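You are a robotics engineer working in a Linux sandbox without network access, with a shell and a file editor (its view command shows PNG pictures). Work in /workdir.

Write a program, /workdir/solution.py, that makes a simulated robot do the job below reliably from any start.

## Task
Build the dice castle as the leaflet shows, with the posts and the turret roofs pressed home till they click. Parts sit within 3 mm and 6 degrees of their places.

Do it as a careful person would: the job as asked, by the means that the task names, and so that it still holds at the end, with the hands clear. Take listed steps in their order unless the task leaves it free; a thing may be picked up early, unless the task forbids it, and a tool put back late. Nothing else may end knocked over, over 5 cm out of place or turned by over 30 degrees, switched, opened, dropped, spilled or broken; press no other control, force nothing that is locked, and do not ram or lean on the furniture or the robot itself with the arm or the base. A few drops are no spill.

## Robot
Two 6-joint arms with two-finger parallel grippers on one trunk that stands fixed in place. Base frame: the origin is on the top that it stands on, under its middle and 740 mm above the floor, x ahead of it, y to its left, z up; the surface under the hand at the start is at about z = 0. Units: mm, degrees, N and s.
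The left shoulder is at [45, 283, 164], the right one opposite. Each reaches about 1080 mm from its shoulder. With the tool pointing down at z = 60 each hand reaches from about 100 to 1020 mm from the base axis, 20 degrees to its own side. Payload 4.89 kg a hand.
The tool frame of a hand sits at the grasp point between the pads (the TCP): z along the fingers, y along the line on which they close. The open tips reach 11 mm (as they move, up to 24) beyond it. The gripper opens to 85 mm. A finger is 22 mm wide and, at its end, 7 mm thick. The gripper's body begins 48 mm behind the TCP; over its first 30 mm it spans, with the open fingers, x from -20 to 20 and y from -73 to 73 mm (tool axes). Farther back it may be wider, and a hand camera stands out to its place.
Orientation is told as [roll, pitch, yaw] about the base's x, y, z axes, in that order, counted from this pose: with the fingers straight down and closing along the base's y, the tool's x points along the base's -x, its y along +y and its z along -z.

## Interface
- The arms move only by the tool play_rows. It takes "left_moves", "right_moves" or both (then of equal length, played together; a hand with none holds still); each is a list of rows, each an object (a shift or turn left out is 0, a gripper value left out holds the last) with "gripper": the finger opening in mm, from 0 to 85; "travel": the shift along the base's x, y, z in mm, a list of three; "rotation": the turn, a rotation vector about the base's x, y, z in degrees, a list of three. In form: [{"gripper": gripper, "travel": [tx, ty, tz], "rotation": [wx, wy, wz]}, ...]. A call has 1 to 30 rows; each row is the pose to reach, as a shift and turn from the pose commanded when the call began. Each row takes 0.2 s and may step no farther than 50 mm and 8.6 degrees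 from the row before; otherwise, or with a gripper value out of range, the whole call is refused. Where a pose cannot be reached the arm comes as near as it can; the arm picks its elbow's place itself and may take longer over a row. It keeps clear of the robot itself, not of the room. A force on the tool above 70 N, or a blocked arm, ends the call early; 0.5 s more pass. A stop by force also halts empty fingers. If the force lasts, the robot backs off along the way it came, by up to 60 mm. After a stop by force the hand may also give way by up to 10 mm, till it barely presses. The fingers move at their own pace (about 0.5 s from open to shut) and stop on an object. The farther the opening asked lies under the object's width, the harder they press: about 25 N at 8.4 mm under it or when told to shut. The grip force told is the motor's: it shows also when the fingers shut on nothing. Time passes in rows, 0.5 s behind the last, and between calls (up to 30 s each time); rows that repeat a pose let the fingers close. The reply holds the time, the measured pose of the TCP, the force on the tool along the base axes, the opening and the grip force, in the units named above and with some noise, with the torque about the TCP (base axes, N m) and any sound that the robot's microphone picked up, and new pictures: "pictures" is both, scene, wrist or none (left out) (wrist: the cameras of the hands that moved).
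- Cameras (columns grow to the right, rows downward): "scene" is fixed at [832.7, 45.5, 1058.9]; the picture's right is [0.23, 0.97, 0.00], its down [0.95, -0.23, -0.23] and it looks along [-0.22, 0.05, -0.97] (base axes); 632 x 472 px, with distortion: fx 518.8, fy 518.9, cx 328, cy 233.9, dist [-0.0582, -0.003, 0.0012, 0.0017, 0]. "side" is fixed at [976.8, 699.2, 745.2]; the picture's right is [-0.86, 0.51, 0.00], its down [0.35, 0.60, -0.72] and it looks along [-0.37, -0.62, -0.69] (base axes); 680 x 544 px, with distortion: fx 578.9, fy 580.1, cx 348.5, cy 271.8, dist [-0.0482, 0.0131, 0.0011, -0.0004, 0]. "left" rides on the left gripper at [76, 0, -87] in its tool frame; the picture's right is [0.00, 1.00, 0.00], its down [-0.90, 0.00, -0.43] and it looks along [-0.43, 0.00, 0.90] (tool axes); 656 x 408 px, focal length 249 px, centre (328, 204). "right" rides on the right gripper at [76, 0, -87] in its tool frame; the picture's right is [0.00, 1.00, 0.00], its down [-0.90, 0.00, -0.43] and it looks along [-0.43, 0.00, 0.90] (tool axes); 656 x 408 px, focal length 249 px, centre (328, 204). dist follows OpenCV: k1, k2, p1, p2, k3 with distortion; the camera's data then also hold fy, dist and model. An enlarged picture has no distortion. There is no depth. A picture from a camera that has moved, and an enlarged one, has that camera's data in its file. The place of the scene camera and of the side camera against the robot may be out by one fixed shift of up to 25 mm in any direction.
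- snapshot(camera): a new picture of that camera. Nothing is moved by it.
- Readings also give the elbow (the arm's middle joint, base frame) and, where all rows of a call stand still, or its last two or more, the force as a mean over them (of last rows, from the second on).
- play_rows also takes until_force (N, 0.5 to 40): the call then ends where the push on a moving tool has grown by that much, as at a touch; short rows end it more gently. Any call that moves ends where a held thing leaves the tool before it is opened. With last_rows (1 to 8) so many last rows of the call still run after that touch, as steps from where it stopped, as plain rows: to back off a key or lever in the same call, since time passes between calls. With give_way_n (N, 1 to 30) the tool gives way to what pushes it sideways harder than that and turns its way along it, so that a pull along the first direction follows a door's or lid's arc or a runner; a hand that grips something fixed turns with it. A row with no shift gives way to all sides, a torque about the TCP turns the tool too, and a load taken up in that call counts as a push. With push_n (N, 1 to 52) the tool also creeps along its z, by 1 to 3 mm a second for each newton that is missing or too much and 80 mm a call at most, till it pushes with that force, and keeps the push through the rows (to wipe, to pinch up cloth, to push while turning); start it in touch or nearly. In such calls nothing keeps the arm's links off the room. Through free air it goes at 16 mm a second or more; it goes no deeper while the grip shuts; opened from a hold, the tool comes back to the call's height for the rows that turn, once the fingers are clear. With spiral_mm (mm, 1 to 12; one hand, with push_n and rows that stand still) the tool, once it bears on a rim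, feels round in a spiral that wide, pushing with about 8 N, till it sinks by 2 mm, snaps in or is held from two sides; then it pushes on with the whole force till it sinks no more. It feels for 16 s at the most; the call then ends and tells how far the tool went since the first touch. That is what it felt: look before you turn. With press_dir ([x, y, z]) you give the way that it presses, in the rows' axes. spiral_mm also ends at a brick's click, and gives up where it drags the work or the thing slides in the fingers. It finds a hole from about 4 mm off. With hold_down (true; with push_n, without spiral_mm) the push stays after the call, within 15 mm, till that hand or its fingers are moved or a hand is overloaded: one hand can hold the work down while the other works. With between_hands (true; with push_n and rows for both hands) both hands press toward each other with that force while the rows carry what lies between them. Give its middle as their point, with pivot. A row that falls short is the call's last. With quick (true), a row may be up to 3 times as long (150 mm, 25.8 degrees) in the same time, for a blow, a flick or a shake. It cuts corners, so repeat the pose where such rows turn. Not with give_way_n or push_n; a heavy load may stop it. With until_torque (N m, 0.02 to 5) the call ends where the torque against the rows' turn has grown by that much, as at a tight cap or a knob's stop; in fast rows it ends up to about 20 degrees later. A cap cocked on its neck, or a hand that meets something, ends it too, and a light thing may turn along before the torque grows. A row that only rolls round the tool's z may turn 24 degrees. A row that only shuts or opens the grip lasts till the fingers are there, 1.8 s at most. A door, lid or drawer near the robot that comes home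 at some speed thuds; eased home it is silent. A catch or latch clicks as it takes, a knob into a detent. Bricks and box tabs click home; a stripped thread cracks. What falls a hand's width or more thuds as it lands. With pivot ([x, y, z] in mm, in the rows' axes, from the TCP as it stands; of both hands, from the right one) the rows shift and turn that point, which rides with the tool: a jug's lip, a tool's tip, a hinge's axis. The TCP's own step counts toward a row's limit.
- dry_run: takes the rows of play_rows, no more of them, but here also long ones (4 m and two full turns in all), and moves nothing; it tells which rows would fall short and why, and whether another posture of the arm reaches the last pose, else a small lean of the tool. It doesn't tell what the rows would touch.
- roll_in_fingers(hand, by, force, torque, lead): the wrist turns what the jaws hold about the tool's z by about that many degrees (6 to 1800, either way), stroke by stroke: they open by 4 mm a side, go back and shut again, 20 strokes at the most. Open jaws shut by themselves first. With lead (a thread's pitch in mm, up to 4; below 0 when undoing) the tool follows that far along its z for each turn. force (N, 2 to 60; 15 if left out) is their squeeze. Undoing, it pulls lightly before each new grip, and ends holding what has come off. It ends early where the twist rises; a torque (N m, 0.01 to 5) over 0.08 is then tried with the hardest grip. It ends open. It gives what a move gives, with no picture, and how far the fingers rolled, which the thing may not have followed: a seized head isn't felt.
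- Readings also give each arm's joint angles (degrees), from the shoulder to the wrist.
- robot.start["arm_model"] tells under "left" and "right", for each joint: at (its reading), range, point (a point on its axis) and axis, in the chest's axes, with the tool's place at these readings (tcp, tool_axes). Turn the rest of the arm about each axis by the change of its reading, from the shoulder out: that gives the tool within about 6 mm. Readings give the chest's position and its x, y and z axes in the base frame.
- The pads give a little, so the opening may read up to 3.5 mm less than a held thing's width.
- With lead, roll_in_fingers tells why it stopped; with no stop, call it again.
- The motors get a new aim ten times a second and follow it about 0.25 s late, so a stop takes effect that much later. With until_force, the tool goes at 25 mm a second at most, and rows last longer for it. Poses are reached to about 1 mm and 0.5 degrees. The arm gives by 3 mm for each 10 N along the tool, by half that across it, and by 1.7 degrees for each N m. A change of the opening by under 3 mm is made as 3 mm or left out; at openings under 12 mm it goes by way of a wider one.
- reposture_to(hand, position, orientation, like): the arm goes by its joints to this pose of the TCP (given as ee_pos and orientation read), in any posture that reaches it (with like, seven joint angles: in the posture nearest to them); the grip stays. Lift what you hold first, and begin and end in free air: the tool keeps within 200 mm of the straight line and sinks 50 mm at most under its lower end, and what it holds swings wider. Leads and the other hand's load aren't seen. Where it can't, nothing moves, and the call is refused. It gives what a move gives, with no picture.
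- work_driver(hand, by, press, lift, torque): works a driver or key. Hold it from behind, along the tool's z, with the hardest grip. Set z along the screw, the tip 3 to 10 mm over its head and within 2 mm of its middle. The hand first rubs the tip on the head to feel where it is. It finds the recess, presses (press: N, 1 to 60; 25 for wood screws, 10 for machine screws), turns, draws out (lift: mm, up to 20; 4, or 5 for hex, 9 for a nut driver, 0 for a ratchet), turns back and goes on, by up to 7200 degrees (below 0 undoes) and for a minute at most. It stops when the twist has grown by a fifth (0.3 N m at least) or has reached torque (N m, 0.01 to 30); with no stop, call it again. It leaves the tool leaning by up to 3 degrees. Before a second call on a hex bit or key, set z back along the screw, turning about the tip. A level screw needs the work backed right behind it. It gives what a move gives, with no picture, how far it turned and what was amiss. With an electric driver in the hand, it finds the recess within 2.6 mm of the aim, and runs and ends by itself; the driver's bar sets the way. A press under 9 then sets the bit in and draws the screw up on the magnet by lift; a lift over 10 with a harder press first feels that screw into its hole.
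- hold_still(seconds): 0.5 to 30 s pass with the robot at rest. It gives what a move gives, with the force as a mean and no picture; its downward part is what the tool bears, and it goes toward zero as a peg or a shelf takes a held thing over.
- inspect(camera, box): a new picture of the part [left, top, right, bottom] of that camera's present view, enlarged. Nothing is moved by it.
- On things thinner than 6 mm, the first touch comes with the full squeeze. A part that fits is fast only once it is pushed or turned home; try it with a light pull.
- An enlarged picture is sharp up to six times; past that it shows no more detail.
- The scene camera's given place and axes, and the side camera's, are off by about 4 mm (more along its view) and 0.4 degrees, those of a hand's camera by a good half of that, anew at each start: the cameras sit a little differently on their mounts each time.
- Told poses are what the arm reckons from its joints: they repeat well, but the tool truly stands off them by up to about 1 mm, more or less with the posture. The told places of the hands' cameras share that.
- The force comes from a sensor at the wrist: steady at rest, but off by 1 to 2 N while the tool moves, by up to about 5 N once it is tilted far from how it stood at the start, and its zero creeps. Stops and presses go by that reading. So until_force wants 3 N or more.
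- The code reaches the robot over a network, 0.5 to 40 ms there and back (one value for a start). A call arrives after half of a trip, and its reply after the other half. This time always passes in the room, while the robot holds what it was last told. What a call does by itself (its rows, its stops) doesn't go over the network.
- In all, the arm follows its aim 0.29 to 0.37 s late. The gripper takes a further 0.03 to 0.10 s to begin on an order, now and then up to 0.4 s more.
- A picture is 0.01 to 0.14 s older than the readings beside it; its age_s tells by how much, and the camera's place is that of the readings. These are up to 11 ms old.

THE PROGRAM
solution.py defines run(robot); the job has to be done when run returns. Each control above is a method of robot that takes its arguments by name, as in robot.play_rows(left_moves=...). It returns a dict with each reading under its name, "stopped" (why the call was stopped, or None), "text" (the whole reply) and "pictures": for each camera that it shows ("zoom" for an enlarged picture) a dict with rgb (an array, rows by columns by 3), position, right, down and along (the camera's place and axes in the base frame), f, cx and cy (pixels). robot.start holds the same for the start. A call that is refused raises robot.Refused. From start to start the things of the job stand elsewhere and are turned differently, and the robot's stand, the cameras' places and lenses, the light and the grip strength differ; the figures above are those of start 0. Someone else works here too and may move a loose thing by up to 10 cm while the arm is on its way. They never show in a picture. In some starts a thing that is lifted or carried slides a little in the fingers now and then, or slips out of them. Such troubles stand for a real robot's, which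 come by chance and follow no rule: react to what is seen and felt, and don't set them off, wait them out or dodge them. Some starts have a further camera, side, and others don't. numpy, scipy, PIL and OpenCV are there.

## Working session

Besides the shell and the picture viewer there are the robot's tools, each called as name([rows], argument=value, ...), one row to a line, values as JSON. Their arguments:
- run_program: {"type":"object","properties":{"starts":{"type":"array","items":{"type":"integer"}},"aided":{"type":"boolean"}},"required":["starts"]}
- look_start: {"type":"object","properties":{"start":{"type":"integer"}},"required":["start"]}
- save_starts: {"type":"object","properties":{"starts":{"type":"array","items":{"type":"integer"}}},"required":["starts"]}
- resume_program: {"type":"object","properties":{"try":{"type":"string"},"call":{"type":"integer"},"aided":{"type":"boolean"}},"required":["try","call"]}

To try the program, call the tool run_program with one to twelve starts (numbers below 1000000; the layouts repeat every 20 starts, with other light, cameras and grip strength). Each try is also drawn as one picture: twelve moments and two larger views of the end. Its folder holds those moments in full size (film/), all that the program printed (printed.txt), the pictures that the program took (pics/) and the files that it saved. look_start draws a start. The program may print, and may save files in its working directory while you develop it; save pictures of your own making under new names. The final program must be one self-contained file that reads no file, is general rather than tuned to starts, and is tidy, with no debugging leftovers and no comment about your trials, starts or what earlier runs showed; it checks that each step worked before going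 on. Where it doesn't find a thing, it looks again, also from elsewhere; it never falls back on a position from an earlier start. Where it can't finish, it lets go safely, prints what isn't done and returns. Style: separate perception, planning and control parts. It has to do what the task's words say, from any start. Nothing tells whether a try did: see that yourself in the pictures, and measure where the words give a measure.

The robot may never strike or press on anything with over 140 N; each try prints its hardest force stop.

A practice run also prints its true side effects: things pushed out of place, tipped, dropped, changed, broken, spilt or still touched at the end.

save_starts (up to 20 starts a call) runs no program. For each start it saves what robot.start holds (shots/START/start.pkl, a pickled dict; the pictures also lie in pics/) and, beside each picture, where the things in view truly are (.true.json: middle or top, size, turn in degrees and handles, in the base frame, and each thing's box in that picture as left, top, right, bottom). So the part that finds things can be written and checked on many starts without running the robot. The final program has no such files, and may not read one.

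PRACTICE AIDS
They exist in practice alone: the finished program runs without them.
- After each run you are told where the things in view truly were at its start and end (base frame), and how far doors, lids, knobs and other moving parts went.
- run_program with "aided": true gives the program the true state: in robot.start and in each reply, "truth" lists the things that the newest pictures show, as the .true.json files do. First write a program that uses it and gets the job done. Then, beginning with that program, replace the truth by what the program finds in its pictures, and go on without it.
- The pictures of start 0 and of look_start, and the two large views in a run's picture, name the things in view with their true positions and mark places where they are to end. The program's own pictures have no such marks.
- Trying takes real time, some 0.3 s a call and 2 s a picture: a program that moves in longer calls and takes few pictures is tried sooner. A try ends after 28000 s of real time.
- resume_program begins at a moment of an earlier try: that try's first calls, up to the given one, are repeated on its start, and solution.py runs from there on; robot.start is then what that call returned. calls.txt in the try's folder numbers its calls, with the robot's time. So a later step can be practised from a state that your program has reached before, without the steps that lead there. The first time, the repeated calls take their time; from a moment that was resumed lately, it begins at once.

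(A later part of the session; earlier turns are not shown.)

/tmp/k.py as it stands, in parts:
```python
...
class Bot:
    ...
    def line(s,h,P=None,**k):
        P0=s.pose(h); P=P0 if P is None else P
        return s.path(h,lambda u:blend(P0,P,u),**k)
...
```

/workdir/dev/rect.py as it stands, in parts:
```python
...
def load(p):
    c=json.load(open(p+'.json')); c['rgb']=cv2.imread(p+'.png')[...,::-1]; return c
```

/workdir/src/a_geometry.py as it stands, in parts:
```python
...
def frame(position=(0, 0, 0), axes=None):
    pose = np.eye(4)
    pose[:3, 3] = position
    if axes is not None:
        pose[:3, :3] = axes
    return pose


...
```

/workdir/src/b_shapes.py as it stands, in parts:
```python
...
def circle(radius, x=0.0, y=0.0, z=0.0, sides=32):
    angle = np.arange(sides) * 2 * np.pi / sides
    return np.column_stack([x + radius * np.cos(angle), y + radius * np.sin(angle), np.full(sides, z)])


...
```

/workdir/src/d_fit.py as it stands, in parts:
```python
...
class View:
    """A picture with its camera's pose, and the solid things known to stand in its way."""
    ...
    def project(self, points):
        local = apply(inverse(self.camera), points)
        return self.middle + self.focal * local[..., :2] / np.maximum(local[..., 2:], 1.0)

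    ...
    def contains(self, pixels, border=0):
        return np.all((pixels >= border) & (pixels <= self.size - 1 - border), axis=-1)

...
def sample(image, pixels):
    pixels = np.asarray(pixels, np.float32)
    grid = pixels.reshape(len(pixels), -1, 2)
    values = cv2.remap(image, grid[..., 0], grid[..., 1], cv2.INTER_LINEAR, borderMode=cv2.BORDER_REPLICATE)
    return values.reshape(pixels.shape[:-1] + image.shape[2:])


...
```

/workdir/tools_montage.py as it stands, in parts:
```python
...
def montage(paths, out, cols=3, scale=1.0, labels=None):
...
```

```bash
cd /workdir; cat dev/lib1.py dev/dbg.py; cat solution.py | tail -60; cat tools_montage.py; cat runs/007_start0/printed.txt | head -50; cat runs/007_start0/calls.txt | head -50
```

```text
import pickle,time,os
def rpy(r,p,y): return frame(axes=Rotation.from_euler('xyz',[r,p,y],degrees=True).as_matrix())@HAND_DOWN
def at(p,r=0,pi=0,y=0): return shift(*p)@rpy(r,pi,y)
CAM=frame([75.7,0,-86.9],np.column_stack([[0,1,0],[-.9028,0,-.43],[-.43,0,.9028]]))
class Bot:
    def __init__(s,robot):
        s.r=robot; s.st=robot.start; s.log=[]
        m=robot.start.get('arm_model') or pickle.load(open('/workdir/shots/10/start.pkl','rb'))['arm_model']
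        s.K={h:Kinematics(m[h],np.array(robot.start['chest position'])) for h in('left','right')}
    def pose(s,h): return at(s.st[h+'_ee_pos'],*s.st[h+'_orientation'])
    def call(s,name,**k):
        r=getattr(s.r,name)(**k)
        if 'left_ee_pos' in r: s.st=r
        if r.get('stopped'): print('  STOPPED',r['stopped'])
        for key in r:
            if 'reach' in key or 'sound' in key or 'heard' in key: print('  NOTE',key,r[key])
        return r
    def path(s,h,fn,step=40,g=None,hold=1,**k):
        P0=s.pose(h); S=[fn(u) for u in np.linspace(0,1,21)]
        d=max(max(gap_between(a,b)[0]/step,gap_between(a,b)[1]/7.5) for a,b in zip(S,S[1:]))*20
        n=int(max(1,np.ceil(1.57*d)))
        Ps=[fn((1-np.cos(np.pi*min(1,i/n)))/2) for i in range(1,n+1+hold)]
        for i in range(0,len(Ps),30):
            rows=[dict(travel=(P[:3,3]-P0[:3,3]).tolist(),rotation=turn_between(P0,P).tolist()) for P in Ps[i:i+30]]
            if g is not None:
                for r in rows: r['gripper']=g
            r=s.call('play_rows',**{h+'_moves':rows},**k); P0=Ps[i:i+30][-1]
        return r
    def line(s,h,P=None,**k):
        P0=s.pose(h); P=P0 if P is None else P
        return s.path(h,lambda u:blend(P0,P,u),**k)
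    def by(s,h,x=0,y=0,z=0,**k): return s.line(h,shift(x,y,z)@s.pose(h),**k)
    def jgo(s,h,P,**k):
        K=s.K[h]; q0=K.joints(s.pose(h)); q1=K.joints(P)
        assert q1 is not None and np.all(q1>K.limits[:,0]) and np.all(q1<K.limits[:,1]),q1
        return s.path(h,lambda u:K.chain(q0+(q1-q0)*u)[0],**k)
    def fine(s,h,P,**k):
        s.line(h,P,**k)
        if gap_between(P,s.pose(h))[0]>.25: s.line(h,P)
    def show(s,h,tag='',P=None):
        t=s.st; e='' if P is None else f'err {np.round(s.pose(h)[:3,3]-P[:3,3],1)} {np.round(turn_between(P,s.pose(h)),1)}'
        print(tag,'t',t['t'],t[h+'_ee_pos'],t[h+'_orientation'],e,'F',t[h+'_wrist_force'],'w',t[h+'_width'],t[h+'_gripper_force'])
    def zoom(s,h,P,z=6,tag=''):
        d=apply(inverse(s.pose(h)@CAM),P); W,H=656,408
        u,v=328+249.3*d[0]/d[2],204+249.3*d[1]/d[2]
        w,hh=W/z,H/z
        l=int(np.clip(u-w/2,0,W-w)); t=int(np.clip(v-hh/2,0,H-hh))
        pic=s.r.inspect(camera=h,box=[l,t,int(l+w),int(t+hh)])['pictures']['zoom']
        s.log.append(dict(tag=tag,cam=h,pic=pic,st={k:v for k,v in s.st.items() if k not in('pictures','text')}))
        return pic
    def save(s): pickle.dump(s.log,open('log.pkl','wb'))
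    def aim(s,P,dist,R,up=0):
        a=np.radians(25.5-up); R=R[:3,:3]
        return frame(np.array(P,float)-dist*(R@[-np.sin(a),0,np.cos(a)])-R@CAM[:3,3],R)
import pickle,time,json
def told(c): return frame(c['position'],np.column_stack([c['right'],c['down'],c['along']]))
def overlay(view,items,gamma=.7,scale=1):
    im=np.uint8(255*(view.rgb[...,::-1]/255.)**gamma).copy()
    if scale!=1: im=cv2.resize(im,None,fx=scale,fy=scale,interpolation=cv2.INTER_CUBIC)
    for k,(shape,pose) in enumerate(items):
        m=EdgeMatches(shape,pose,view,[i for j,i in enumerate(items) if j!=k],3000)
        if m.count==0: continue
        m.search(5)
        ok=np.any((np.abs(m.offsets)<1.6)&(m.strength>.1),axis=1)
        for p,o in zip(m.pixels,ok): cv2.circle(im,tuple(int(round(((v+.5)*scale-.5)*16)) for v in p),12,(0,255,0) if o else (255,0,255),-1,cv2.LINE_AA,4)
    return im
def describe(P): return f"{np.round(P[:3,3],2)} rpy{np.round(Rotation.from_matrix(P[:3,:3]).as_euler('xyz',degrees=True),2)}"
def tune(name,obs,keys=None,rng=2.0,step=.25,passes=2,unc=None):
    """obs: list of (views, pose)"""
    for ps in range(passes):
        sh=make(name)
        fits=[Fit(sh,p,spread(1.5,1) if unc is None else unc,v) for v,p in obs]; obs=[(v,f.pose) for (v,p),f in zip(obs,fits)]
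        print(name,'support',[round(f.support,2) for f in fits])
        for k in keys or DIMS[name]:
            vals=DIMS[name][k]+np.arange(-rng,rng+.01,step); sc=[]
            for x in vals:
                try: s=make(name,**{k:x})
                except Exception: sc.append(0); continue
                tot=0
                for vs,p in obs:
                    for v in vs:
                        m=EdgeMatches(s,p,v,(),3000)
                        if m.count<5: continue
                        m.search(5); tot+=np.mean(np.max(m.strength/(1+m.offsets**2),axis=1))
                sc.append(tot)
            sc=ndimage.gaussian_filter1d(np.array(sc),.8,mode='nearest'); DIMS[name][k]=round(float(vals[np.argmax(sc)]),2)
        print(DIMS[name],flush=True); rng/=2; step/=2
    return obs
        if r.get('stopped'): print('  STOPPED',r['stopped'])
        for key in r:
            if 'reach' in key or 'sound' in key or 'heard' in key: print('  NOTE',key,r[key])
        return r
    def path(s,h,fn,step=40,g=None,hold=1,**k):
        P0=s.pose(h); S=[fn(u) for u in np.linspace(0,1,21)]
        d=max(max(gap_between(a,b)[0]/step,gap_between(a,b)[1]/7.5) for a,b in zip(S,S[1:]))*20
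        n=int(max(1,np.ceil(1.57*d)))
        Ps=[fn((1-np.cos(np.pi*min(1,i/n)))/2) for i in range(1,n+1+hold)]
        for i in range(0,len(Ps),30):
            rows=[dict(travel=(P[:3,3]-P0[:3,3]).tolist(),rotation=turn_between(P0,P).tolist()) for P in Ps[i:i+30]]
            if g is not None:
                for r in rows: r['gripper']=g
            r=s.call('play_rows',**{h+'_moves':rows},**k); P0=Ps[i:i+30][-1]
        return r
    def line(s,h,P=None,**k):
        P0=s.pose(h); P=P0 if P is None else P
        return s.path(h,lambda u:blend(P0,P,u),**k)
    def by(s,h,x=0,y=0,z=0,**k): return s.line(h,shift(x,y,z)@s.pose(h),**k)
    def jgo(s,h,P,**k):
        K=s.K[h]; q0=K.joints(s.pose(h)); q1=K.joints(P)
        assert q1 is not None and np.all(q1>K.limits[:,0]) and np.all(q1<K.limits[:,1]),q1
        return s.path(h,lambda u:K.chain(q0+(q1-q0)*u)[0],**k)
    def fine(s,h,P,**k):
        s.line(h,P,**k)
        if gap_between(P,s.pose(h))[0]>.25: s.line(h,P)
    def show(s,h,tag='',P=None):
        t=s.st; e='' if P is None else f'err {np.round(s.pose(h)[:3,3]-P[:3,3],1)} {np.round(turn_between(P,s.pose(h)),1)}'
        print(tag,'t',t['t'],t[h+'_ee_pos'],t[h+'_orientation'],e,'F',t[h+'_wrist_force'],'w',t[h+'_width'],t[h+'_gripper_force'])
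    def zoom(s,h,P,z=6,tag=''):
        d=apply(inverse(s.pose(h)@CAM),P); W,H=656,408
        u,v=328+249.3*d[0]/d[2],204+249.3*d[1]/d[2]
        w,hh=W/z,H/z
        l=int(np.clip(u-w/2,0,W-w)); t=int(np.clip(v-hh/2,0,H-hh))
        pic=s.r.inspect(camera=h,box=[l,t,int(l+w),int(t+hh)])['pictures']['zoom']
        s.log.append(dict(tag=tag,cam=h,pic=pic,st={k:v for k,v in s.st.items() if k not in('pictures','text')}))
        return pic
    def save(s): pickle.dump(s.log,open('log.pkl','wb'))
    def aim(s,P,dist,R,up=0):
        a=np.radians(25.5-up); R=R[:3,:3]
        return frame(np.array(P,float)-dist*(R@[-np.sin(a),0,np.cos(a)])-R@CAM[:3,3],R)
def run(robot):
    b=Bot(robot); t0=time.time()
    T=robot.start['truth']
    if isinstance(T,dict): T=[t for v in T.values() for t in (v if isinstance(v,list) else v['things'])]
    g=[t for t in T if t['name']=='plain wall'][0]['centre']; mx,my=g[0]+109,g[1]-220
    park={'left':at([480,500,340]),'right':at([480,-480,340])}
    for h in park: b.by(h,z=max(0,340-b.pose(h)[2,3]))
    for h in park: b.jgo(h,park[h])
    for h,sg in(('right',-1),('left',1)):
        for dy,x,yaw in((300,-140,0),(90,-140,0),(70,80,-sg*160),(260,80,-sg*160)):
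            R=rpy(0,0,yaw); P=frame(np.array([mx+x,my+sg*dy,420])-R[:3,:3]@CAM[:3,3],R[:3,:3])
            if b.K[h].reach(P) is None: print('unreachable',h,dy,x); continue
            b.jgo(h,P)
            for box in([0,0,656,408],[123,0,533,255]):
                pic=robot.inspect(camera=h,box=box)['pictures']['zoom']
                b.log.append(dict(cam=h,pic=pic,st={k:v for k,v in b.st.items() if k not in('pictures','text')}))
        b.jgo(h,park[h])
    r=robot.snapshot(camera='scene'); b.log.append(dict(cam='scene',pic=r['pictures']['scene'],truth=r['truth']))
    b.save(); print(time.time()-t0)
import sys, cv2, numpy as np
def montage(paths, out, cols=3, scale=1.0, labels=None):
    ims=[cv2.imread(p) if isinstance(p,str) else p for p in paths]
    ims=[cv2.resize(i,None,fx=scale,fy=scale,interpolation=cv2.INTER_AREA if scale<1 else cv2.INTER_CUBIC) if scale!=1 else i.copy() for i in ims]
    h=max(i.shape[0] for i in ims); w=max(i.shape[1] for i in ims)
    rows=(len(ims)+cols-1)//cols
    M=np.zeros((rows*h,cols*w,3),np.uint8)
    for k,i in enumerate(ims):
        if labels: cv2.putText(i,str(labels[k]),(5,18),0,0.6,(0,255,255),2)
        M[k//cols*h:k//cols*h+i.shape[0],k%cols*w:k%cols*w+i.shape[1]]=i
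    cv2.imwrite(out,M)
if __name__=='__main__':
    out=sys.argv[1]; cols=int(sys.argv[2]); sc=float(sys.argv[3])
    montage(sys.argv[4:],out,cols,sc,[p.split('/')[-1][:-4] for p in sys.argv[4:]])
26.14863085746765
1 1.1 s play_rows
2 2.7 s play_rows
3 6.1 s play_rows
4 9.5 s play_rows
5 12.5 s play_rows
6 12.5 s inspect
7 12.5 s inspect
8 15.2 s play_rows
9 15.2 s inspect
10 15.2 s inspect
11 21.8 s play_rows
12 23.4 s play_rows
13 23.4 s inspect
14 23.4 s inspect
15 25.9 s play_rows
16 25.9 s inspect
17 25.9 s inspect
18 32.5 s play_rows
19 34.1 s play_rows
20 36.4 s play_rows
21 36.4 s inspect
22 36.4 s inspect
23 39.0 s play_rows
24 39.0 s inspect
25 39.0 s inspect
26 45.7 s play_rows
27 47.3 s play_rows
28 47.3 s inspect
29 47.3 s inspect
30 49.7 s play_rows
31 49.8 s inspect
32 49.8 s inspect
33 56.4 s play_rows
34 58.0 s play_rows
35 58.0 s snapshot
```

View /workdir/runs/007_start0/film.png

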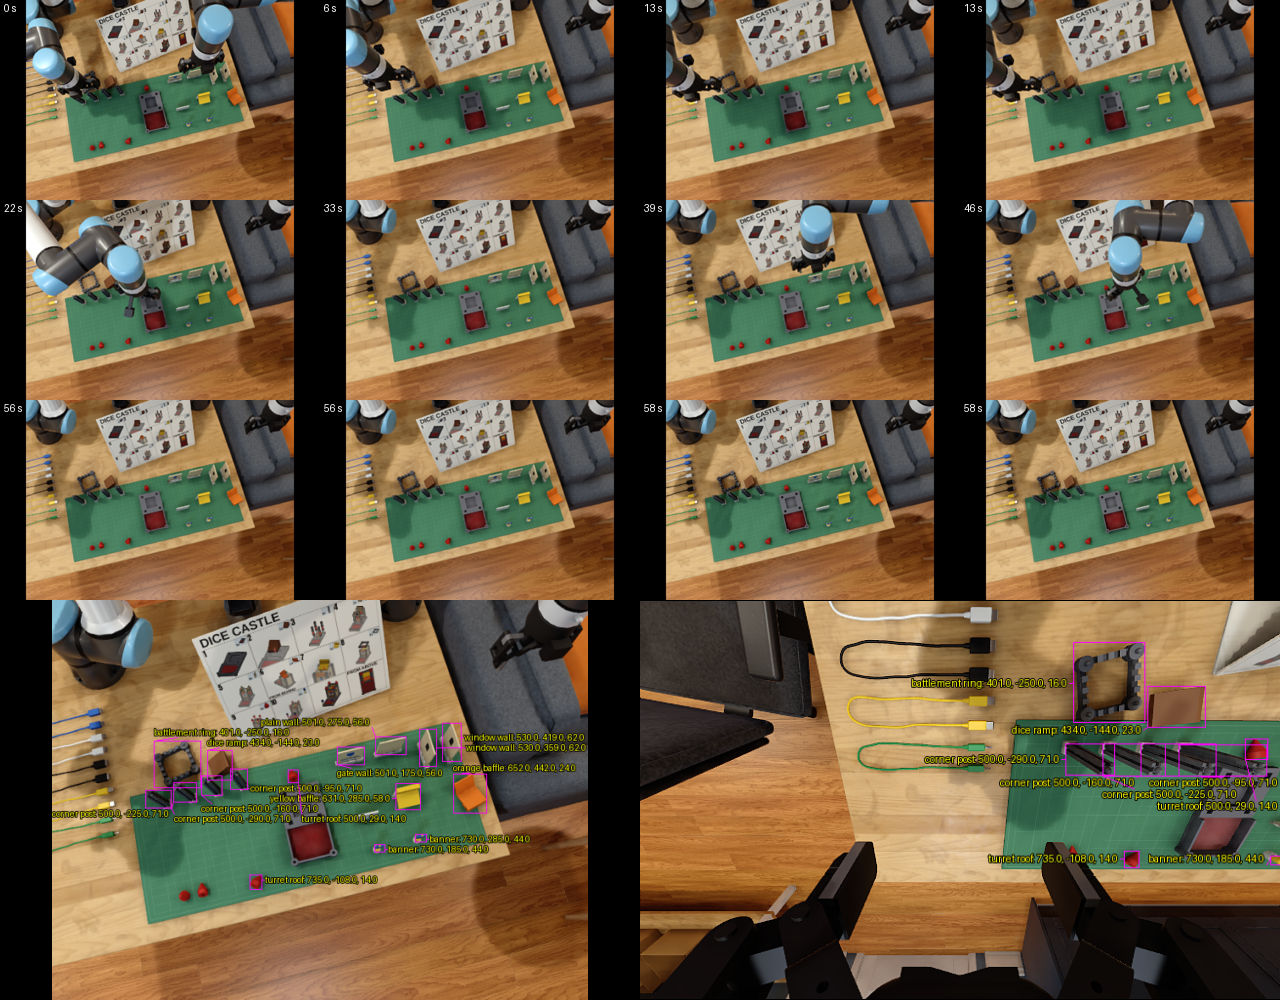

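```bash
cd /workdir; ls runs/007_start0 runs/007_start0/film runs/007_start0/pics | head -70; cat start0/pics/000_scene.json; python -c "
import json;d=json.load(open('shots/0/pics/000_scene.true.json'));print(json.dumps(d)[:1500])"
```

```text
runs/007_start0:
calls.txt
film
film.png
log.pkl
pics
printed.txt
solution.py

runs/007_start0/film:
00_0s.png
01_6s.png
02_13s.png
03_13s.png
04_22s.png
05_33s.png
06_39s.png
07_46s.png
08_56s.png
09_56s.png
10_58s.png
11_58s.png

runs/007_start0/pics:
000_left.json
000_left.png
000_right.json
000_right.png
000_scene.json
000_scene.png
000_side.json
000_side.png
008_zoom.json
008_zoom.png
009_zoom.json
009_zoom.png
011_zoom.json
011_zoom.png
012_zoom.json
012_zoom.png
016_zoom.json
016_zoom.png
017_zoom.json
017_zoom.png
019_zoom.json
019_zoom.png
020_zoom.json
020_zoom.png
025_zoom.json
025_zoom.png
026_zoom.json
026_zoom.png
029_zoom.json
029_zoom.png
030_zoom.json
030_zoom.png
034_zoom.json
034_zoom.png
035_zoom.json
035_zoom.png
037_zoom.json
037_zoom.png
038_zoom.json
038_zoom.png
042_scene.json
042_scene.png
{"position": [832.7, 45.5, 1058.9], "right": [0.2338, 0.9723, 0.0], "down": [0.9473, -0.2278, -0.2254], "along": [-0.2191, 0.0527, -0.9743], "f": 518.8, "cx": 328.0, "cy": 233.9, "fy": 518.9, "dist": [-0.0582, -0.003, 0.0012, 0.0017, 0], "model": "radial", "age_s": 0.075}{"time_s": 0.0, "things": [{"name": "dice ramp", "centre": [434.0, -144.0, 23.0], "size": [50.0, 50.0, 40.0], "yaw": 9.0, "tilt": 8, "foot_top_z": [0.0, 47.0], "box": [183, 177, 212, 212]}, {"name": "battlement ring", "centre": [401.0, -250.0, 16.0], "size": [94.0, 94.0, 25.0], "yaw": 13.0, "tilt": 3, "foot_top_z": [0.0, 31.0], "box": [132, 166, 175, 221]}, {"name": "gate wall", "centre": [501.0, 175.0, 56.0], "size": [63.0, 3.0, 100.0], "yaw": 90.0, "tilt":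 2, "foot_top_z": [6.0, 106.0], "box": [336, 173, 368, 194]}, {"name": "plain wall", "centre": [501.0, 275.0, 56.0], "size": [63.0, 3.0, 100.0], "yaw": 90.0, "tilt": 2, "foot_top_z": [6.0, 106.0], "box": [381, 162, 414, 182]}, {"name": "window wall", "centre": [530.0, 359.0, 62.0], "size": [63.0, 3.0, 111.0], "yaw": -180.0, "tilt": 1, "foot_top_z": [6.0, 117.0], "box": [434, 156, 453, 196]}, {"name": "window wall", "centre": [530.0, 419.0, 62.0], "size": [63.0, 3.0, 111.0], "yaw": -180.0, "tilt": 1, "foot_top_z": [6.0, 117.0], "box": [460, 145, 482, 190]}, {"name": "orange baffle", "centre": [652.0, 442.0, 24.0], "size": [54.0, 43.0, 65.0], "yaw": 105.0, "tilt": 73, "foot_top_z": [-6.0, 54.0], "box": [473, 205, 512, 251]}, {"name": "yellow baffle", "centre": [631.0, 285.0, 58.0], "size": [54.0, 43.0, 41.0], "yaw": 90.0, "tilt": 2, "foot_top_z": [36.0, 79.0], "box": [405, 216, 434, 247]}, {"name": "banner", "centre": [730.0, 185.0, 44.0], "size": [20.0, 13.0, 76.0], "yaw": 90.0, "tilt": 0, "foot_top_z": [6.0, 82.0], "box": 
```

```bash
cd /workdir; python - <<'E'
import cv2,glob
from tools_montage import montage
ims=[]
for s in (0,2,3,8,14,18):
    import pickle
    L=pickle.load(open(f'runs/007_start{s}/log.pkl','rb'))
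    ims.append(L[-1]['pic']['rgb'][...,::-1].copy())
montage(ims,'m1.png',3,1,[0,2,3,8,14,18])
E
```

```text
(no output)
```

View /workdir/m1.png

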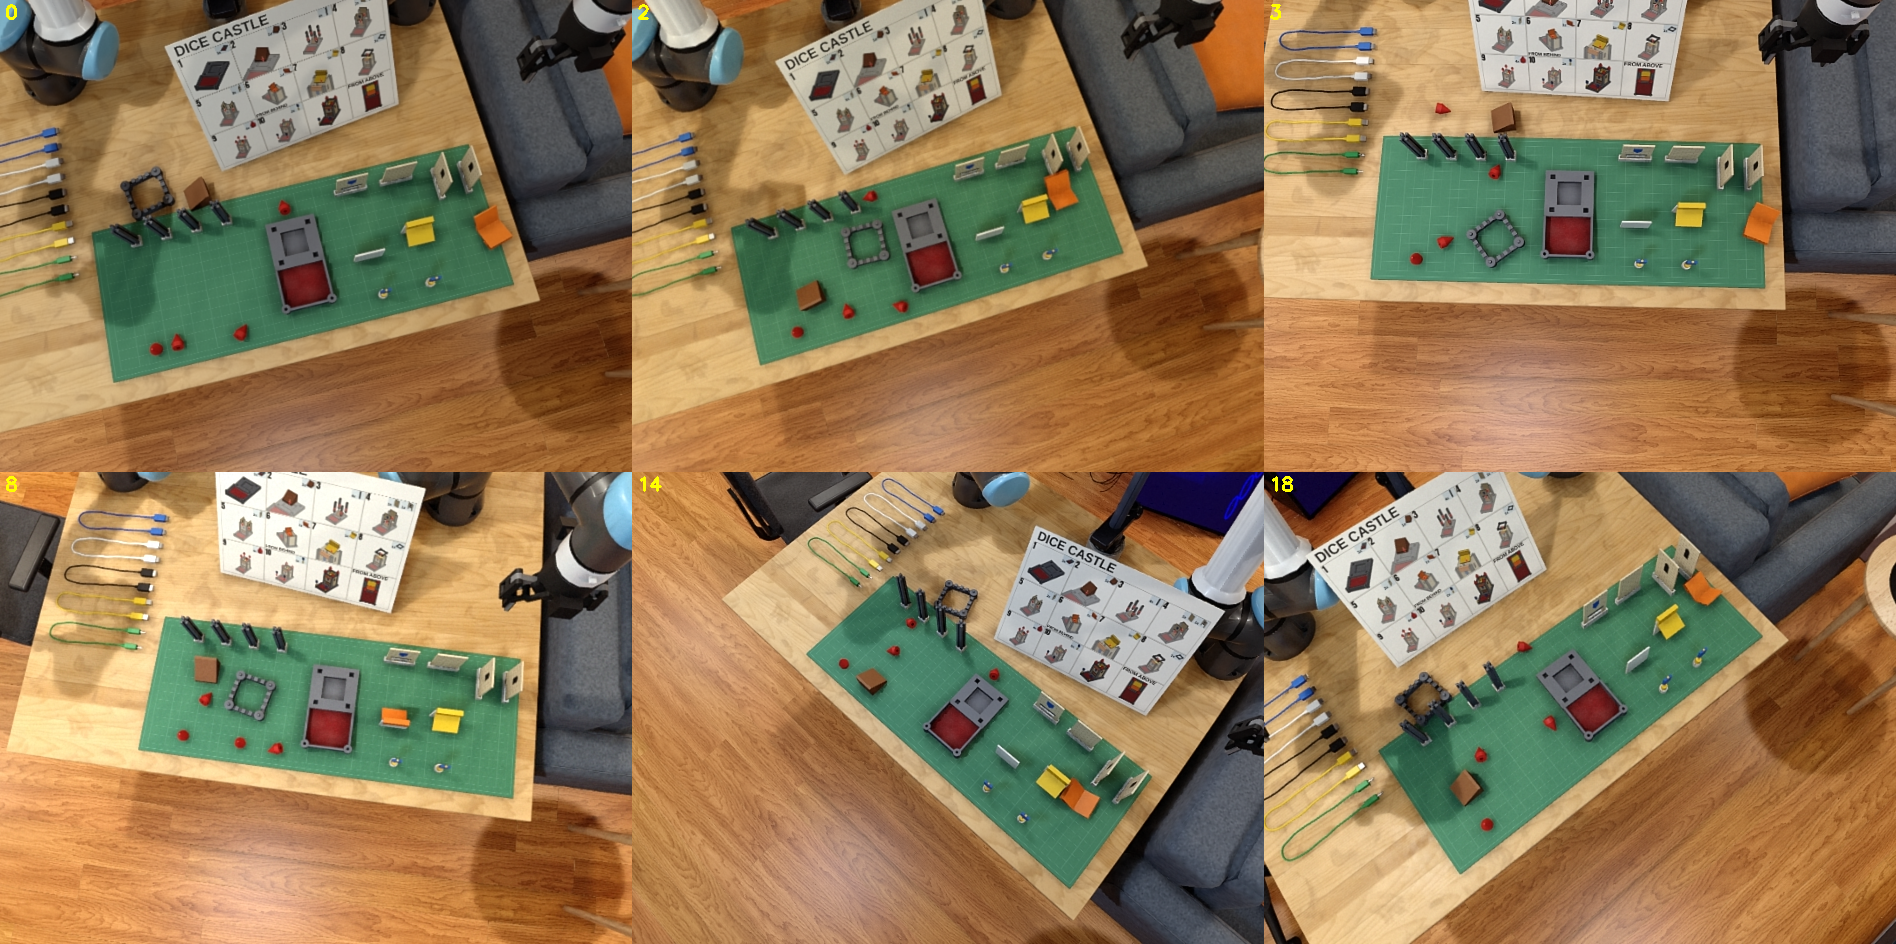

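```bash
cd /workdir; python - <<'E'
import cv2,glob,pickle
from tools_montage import montage
L=pickle.load(open(f'runs/007_start0/log.pkl','rb'))
ims=[l['pic']['rgb'][...,::-1].copy() for l in L[:-1][::2]]
montage(ims,'m1.png',3,1,list(range(len(ims))))
print([l['pic']['rgb'].shape for l in L])
for l in L[:-1][::2]: print(l['cam'],l['pic']['position'],l['pic']['f'])
E
```

```text
[(408, 656, 3), (408, 656, 3), (408, 656, 3), (408, 656, 3), (408, 656, 3), (408, 656, 3), (408, 656, 3), (408, 656, 3), (408, 656, 3), (408, 656, 3), (408, 656, 3), (408, 656, 3), (408, 656, 3), (408, 656, 3), (408, 656, 3), (408, 656, 3), (472, 632, 3)]
right [ 470.6 -245.3  420.1] 249.3
right [470.1 -36.8 419.8] 249.3
right [689.7 -15.8 420.1] 249.3
right [ 690.2 -206.4  419.6] 249.3
left [469.6 354.8 420.5] 249.3
left [470.  145.1 420.4] 249.3
left [690.4 125.4 420.3] 249.3
left [690.3 314.7 419.8] 249.3
```

View /workdir/m1.png

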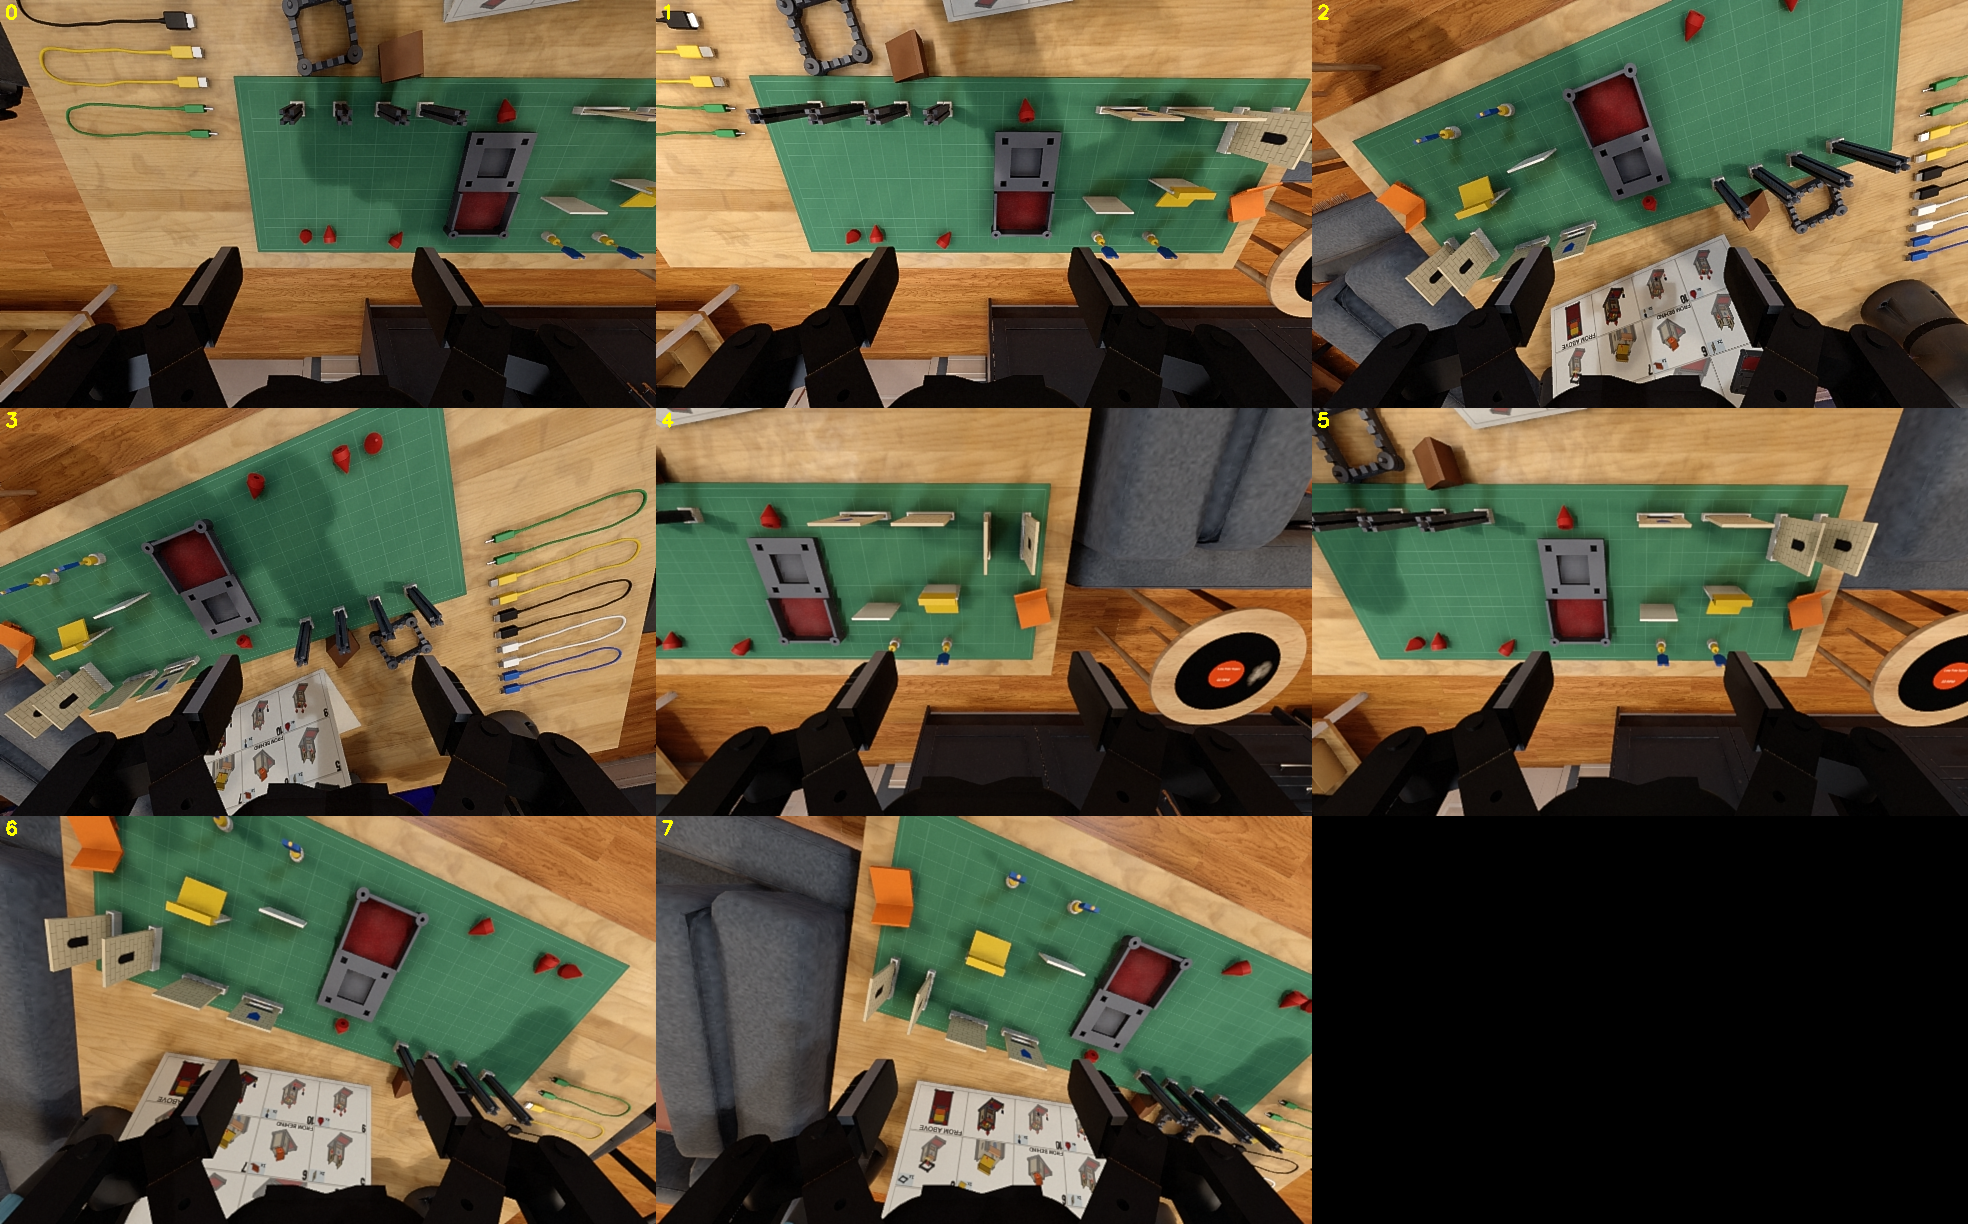

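```bash
cd /workdir; ls shots/*/pics/*side.png | tr '\n' ' '; python - <<'E'
import cv2,glob,pickle
from tools_montage import montage
fs=sorted(glob.glob('shots/*/pics/*side.png'))[:6]
montage(fs,'m1.png',3,.9,[f.split('/')[1] for f in fs])
E
```

```text
shots/0/pics/000_side.png shots/10/pics/000_side.png shots/11/pics/000_side.png shots/12/pics/000_side.png shots/13/pics/000_side.png shots/14/pics/000_side.png shots/15/pics/000_side.png shots/16/pics/000_side.png shots/17/pics/000_side.png shots/18/pics/000_side.png shots/19/pics/000_side.png shots/2/pics/000_side.png shots/3/pics/000_side.png shots/4/pics/000_side.png shots/5/pics/000_side.png shots/6/pics/000_side.png shots/7/pics/000_side.png shots/8/pics/000_side.png shots/9/pics/000_side.png 
```

View /workdir/m1.png

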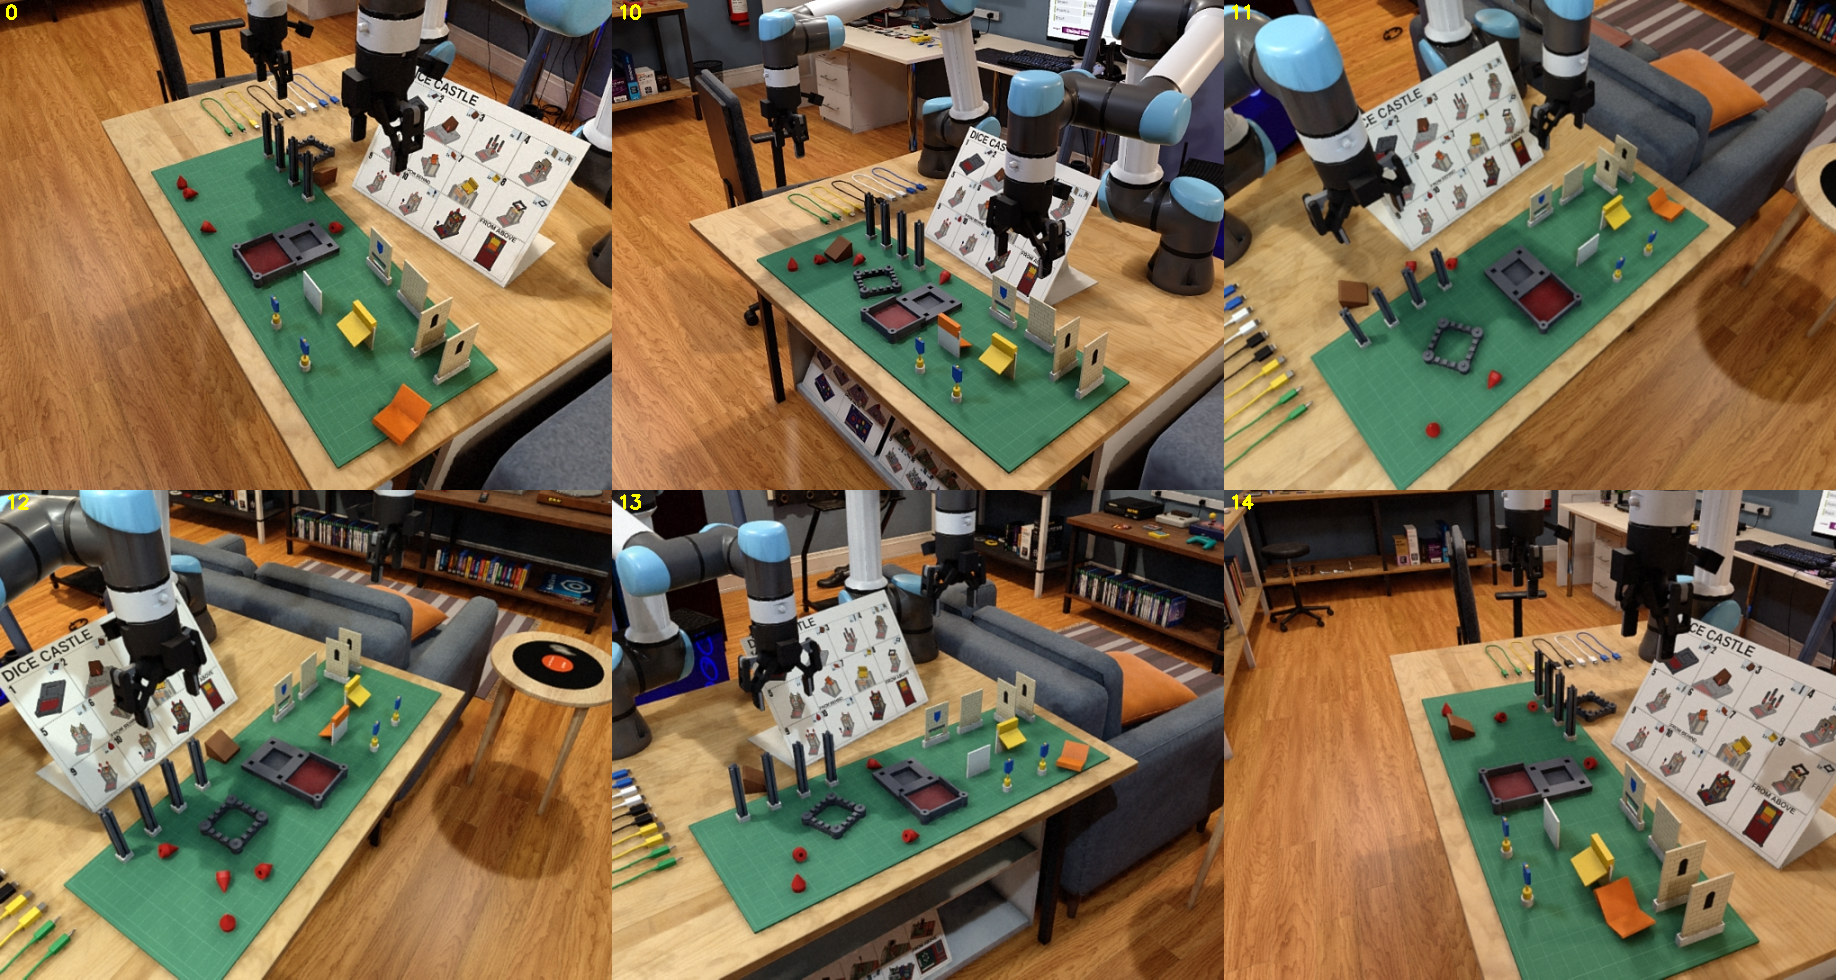

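```bash
cd /workdir; cat > dev/data.py <<'E'
import pickle,json,glob
def told(c): return frame(c['position'],np.column_stack([c['right'],c['down'],c['along']]))
def truth_of(s):
    T={}
    for f in glob.glob(f'/workdir/shots/{s%20}/pics/*.true.json'):
        for t in json.load(open(f))['things']: T[(t['name'],tuple(t['centre']))]=t
    return list(T.values())
def offset_of(s):
    g=[t for t in truth_of(s) if t['name']=='plain wall'][0]['centre']; return np.array([round((g[0]-501)/50)*50,round((g[1]-275)/50)*50,0.])
STARTS=[0]+list(range(2,20))
E
cat src/a_geometry.py src/b_shapes.py src/c_kit.py src/d_fit.py src/f_plan.py dev/data.py > /tmp/k.py
cat > /tmp/t.py <<'E'
import time;t0=time.time()
exec(open('/tmp/k.py').read()); print(time.time()-t0)
import matplotlib; matplotlib.use('Agg'); import matplotlib.pyplot as plt
S=collections.defaultdict(list); mats=[]
def grab(s,pic):
    v=View(pic,told(pic)); rgb=pic['rgb'].astype(float)+4
    m=(rgb[...,1]>1.3*rgb[...,0])&(rgb[...,1]>1.1*rgb[...,2])&(rgb[...,1]>30)
    if m.sum()<3000: return
    ref=np.median(np.log(rgb[m]),axis=0); mats.append(np.exp(ref)); L=cv2.GaussianBlur(np.log(rgb),(0,0),.7)-ref
    o=offset_of(s); R=np.random.default_rng(0)
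    def add(n,P):
        p=v.project(np.array(P,float)); p=p[v.contains(p,2)&(p[:,1]<240*pic['f']/249.3)]
        if len(p): S[n].append(sample(L.astype(np.float32),p))
    U=lambda *r:R.uniform(-1,1,(25,3))*r
    for t in truth_of(s):
        n=t['name'];c=np.array(t['centre'])
        if n=='dice ramp': add('brown',c+U(14,14,5)-[0,0,6])
        if n=='turret roof': add('red',c+U(4,4,4))
        if n=='corner post': add('post',c+U(2,2,50)[:8])
        if 'wall' in n: add('sand',c+[0,0,38]+U(*((25,0,6) if 'window' in n else (0,25,6)))[:10])
        if n=='orange baffle': add('orange',c+U(8,8,5))
        if n=='yellow baffle': add('yellow',c+U(8,18,3))
        if n=='banner': add('blue',c+[0,0,22]+U(0,5,6))
    add('grey',o+[540,34,20]+U(4,25,0)); add('grey',o+[583,76,20]+U(25,4,0)); add('felt',o+[675,34,11]+U(25,30,0))
    add('mat',o+[650,-200,6]+U(80,90,0)); add('wood',o+[420,400,0]+U(25,50,0)); add('wood',o+[700,-400,0]+U(60,25,0))
    if not any(t['name']=='orange baffle' and t['tilt']<10 for t in truth_of(s)): add('white',o+[650,175,40]+U(0,22,15))
for s in STARTS:
    st=pickle.load(open(f'shots/{s}/start.pkl','rb'))
    for c in('left','right'): grab(s,st['pictures'][c])
for s in (0,2,3,8,14,18):
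    for l in pickle.load(open(f'runs/007_start{s}/log.pkl','rb'))[:-1][::2]: grab(s,l['pic'])
mats=np.array(mats); print(np.percentile(mats,[0,10,50,90,100],axis=0).round(), np.percentile(np.log(mats/mats[:,1:2]),[0,10,50,90,100],axis=0).round(2))
f,a=plt.subplots(1,2,figsize=(16,8))
col=dict(brown='saddlebrown',red='red',post='k',sand='tan',orange='orange',yellow='y',blue='b',grey='grey',felt='m',mat='g',wood='c',white='pink')
for n,v in S.items():
    v=np.vstack(v); u=np.column_stack([v[:,0]-v[:,1],v[:,2]-v[:,1],v.mean(axis=1)])
    print(n,len(v),np.median(u,axis=0).round(2),(1.48*np.median(abs(u-np.median(u,axis=0)),axis=0)).round(2))
    u=u[::max(1,len(u)//500)]
    a[0].plot(u[:,0],u[:,1],'.',c=col[n],ms=3); a[1].plot(u[:,0],u[:,2],'.',c=col[n],ms=3)
plt.tight_layout(); plt.savefig('m1.png',dpi=90)
E
python /tmp/t.py
```

```text
0.37429285049438477Traceback (most recent call last):
  File "/tmp/t.py", line 3, in <module>
    import matplotlib; matplotlib.use('Agg'); import matplotlib.pyplot as plt
    ^^^^^^^^^^^^^^^^^
ModuleNotFoundError: No module named 'matplotlib'
```

```bash
cd /workdir; python - <<'E'
s=open('/tmp/t.py').read()
s=s.replace("import matplotlib; matplotlib.use('Agg'); import matplotlib.pyplot as plt\n","")
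s=s[:s.index("f,a=plt")]+'''
im=np.full((700,1500,3),255,np.uint8)
col=dict(brown=(19,69,139),red=(0,0,255),post=(0,0,0),sand=(140,180,210),orange=(0,140,255),yellow=(0,220,220),blue=(255,0,0),grey=(128,128,128),felt=(255,0,255),mat=(0,160,0),wood=(200,200,0),white=(203,160,255))
for x in np.arange(-.5,3.1,.5):
    for o in(0,750): cv2.line(im,(int(o+120+x*200),0),(int(o+120+x*200),700),(225,225,225)); cv2.putText(im,str(x),(int(o+120+x*200),695),0,.4,(0,0,0))
for y in np.arange(-2,2,.5): cv2.line(im,(0,int(320-y*200)),(1500,int(320-y*200)),(225,225,225)); cv2.putText(im,str(y),(0,int(320-y*200)),0,.4,(0,0,0))
for n,v in S.items():
    v=np.vstack(v); u=np.column_stack([v[:,0]-v[:,1],v[:,2]-v[:,1],v.mean(axis=1)])
    print(n,len(v),np.median(u,axis=0).round(2),(1.48*np.median(abs(u-np.median(u,axis=0)),axis=0)).round(2))
    for p in u[::max(1,len(u)//500)]:
        cv2.circle(im,(int(120+p[0]*200),int(320-p[1]*200)),1,col[n],-1); cv2.circle(im,(int(870+p[0]*200),int(320-p[2]*200)),1,col[n],-1)
cv2.imwrite('m1.png',im)
'''
open('/tmp/t.py','w').write(s)
E
python /tmp/t.py
```

```text
0.3315598964691162
[[ 56.  98.  70.]
 [ 62. 108.  79.]
 [ 72. 125.  95.]
 [ 79. 137. 104.]
 [ 86. 144. 109.]] [[-0.68  0.   -0.35]
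 [-0.59  0.   -0.33]
 [-0.54  0.   -0.29]
 [-0.52  0.   -0.25]
 [-0.48  0.   -0.19]]
brown 1568 [ 0.97 -0.17 -0.09] [0.06 0.09 0.21]
sand 1820 [0.64 0.08 0.48] [0.04 0.04 0.18]
orange 1406 [ 1.2  -0.74  0.02] [0.07 0.21 0.16]
yellow 1536 [ 0.71 -1.1   0.27] [0.02 0.14 0.11]
blue 1417 [-0.27  0.82 -0.39] [0.47 0.21 0.56]
post 1515 [ 0.6   0.28 -0.95] [0.09 0.12 0.5 ]
red 3348 [ 2.15  0.07 -0.75] [0.2  0.09 0.3 ]
grey 3959 [0.53 0.35 0.21] [0.02 0.03 0.11]
felt 1945 [ 1.59  0.3  -0.51] [0.18 0.03 0.24]
mat 1819 [0.01 0.03 0.05] [0.05 0.02 0.18]
wood 2103 [ 0.76 -0.09  0.48] [0.05 0.09 0.13]
white 1441 [0.59 0.15 0.4 ] [0.03 0.04 0.1 ]
```

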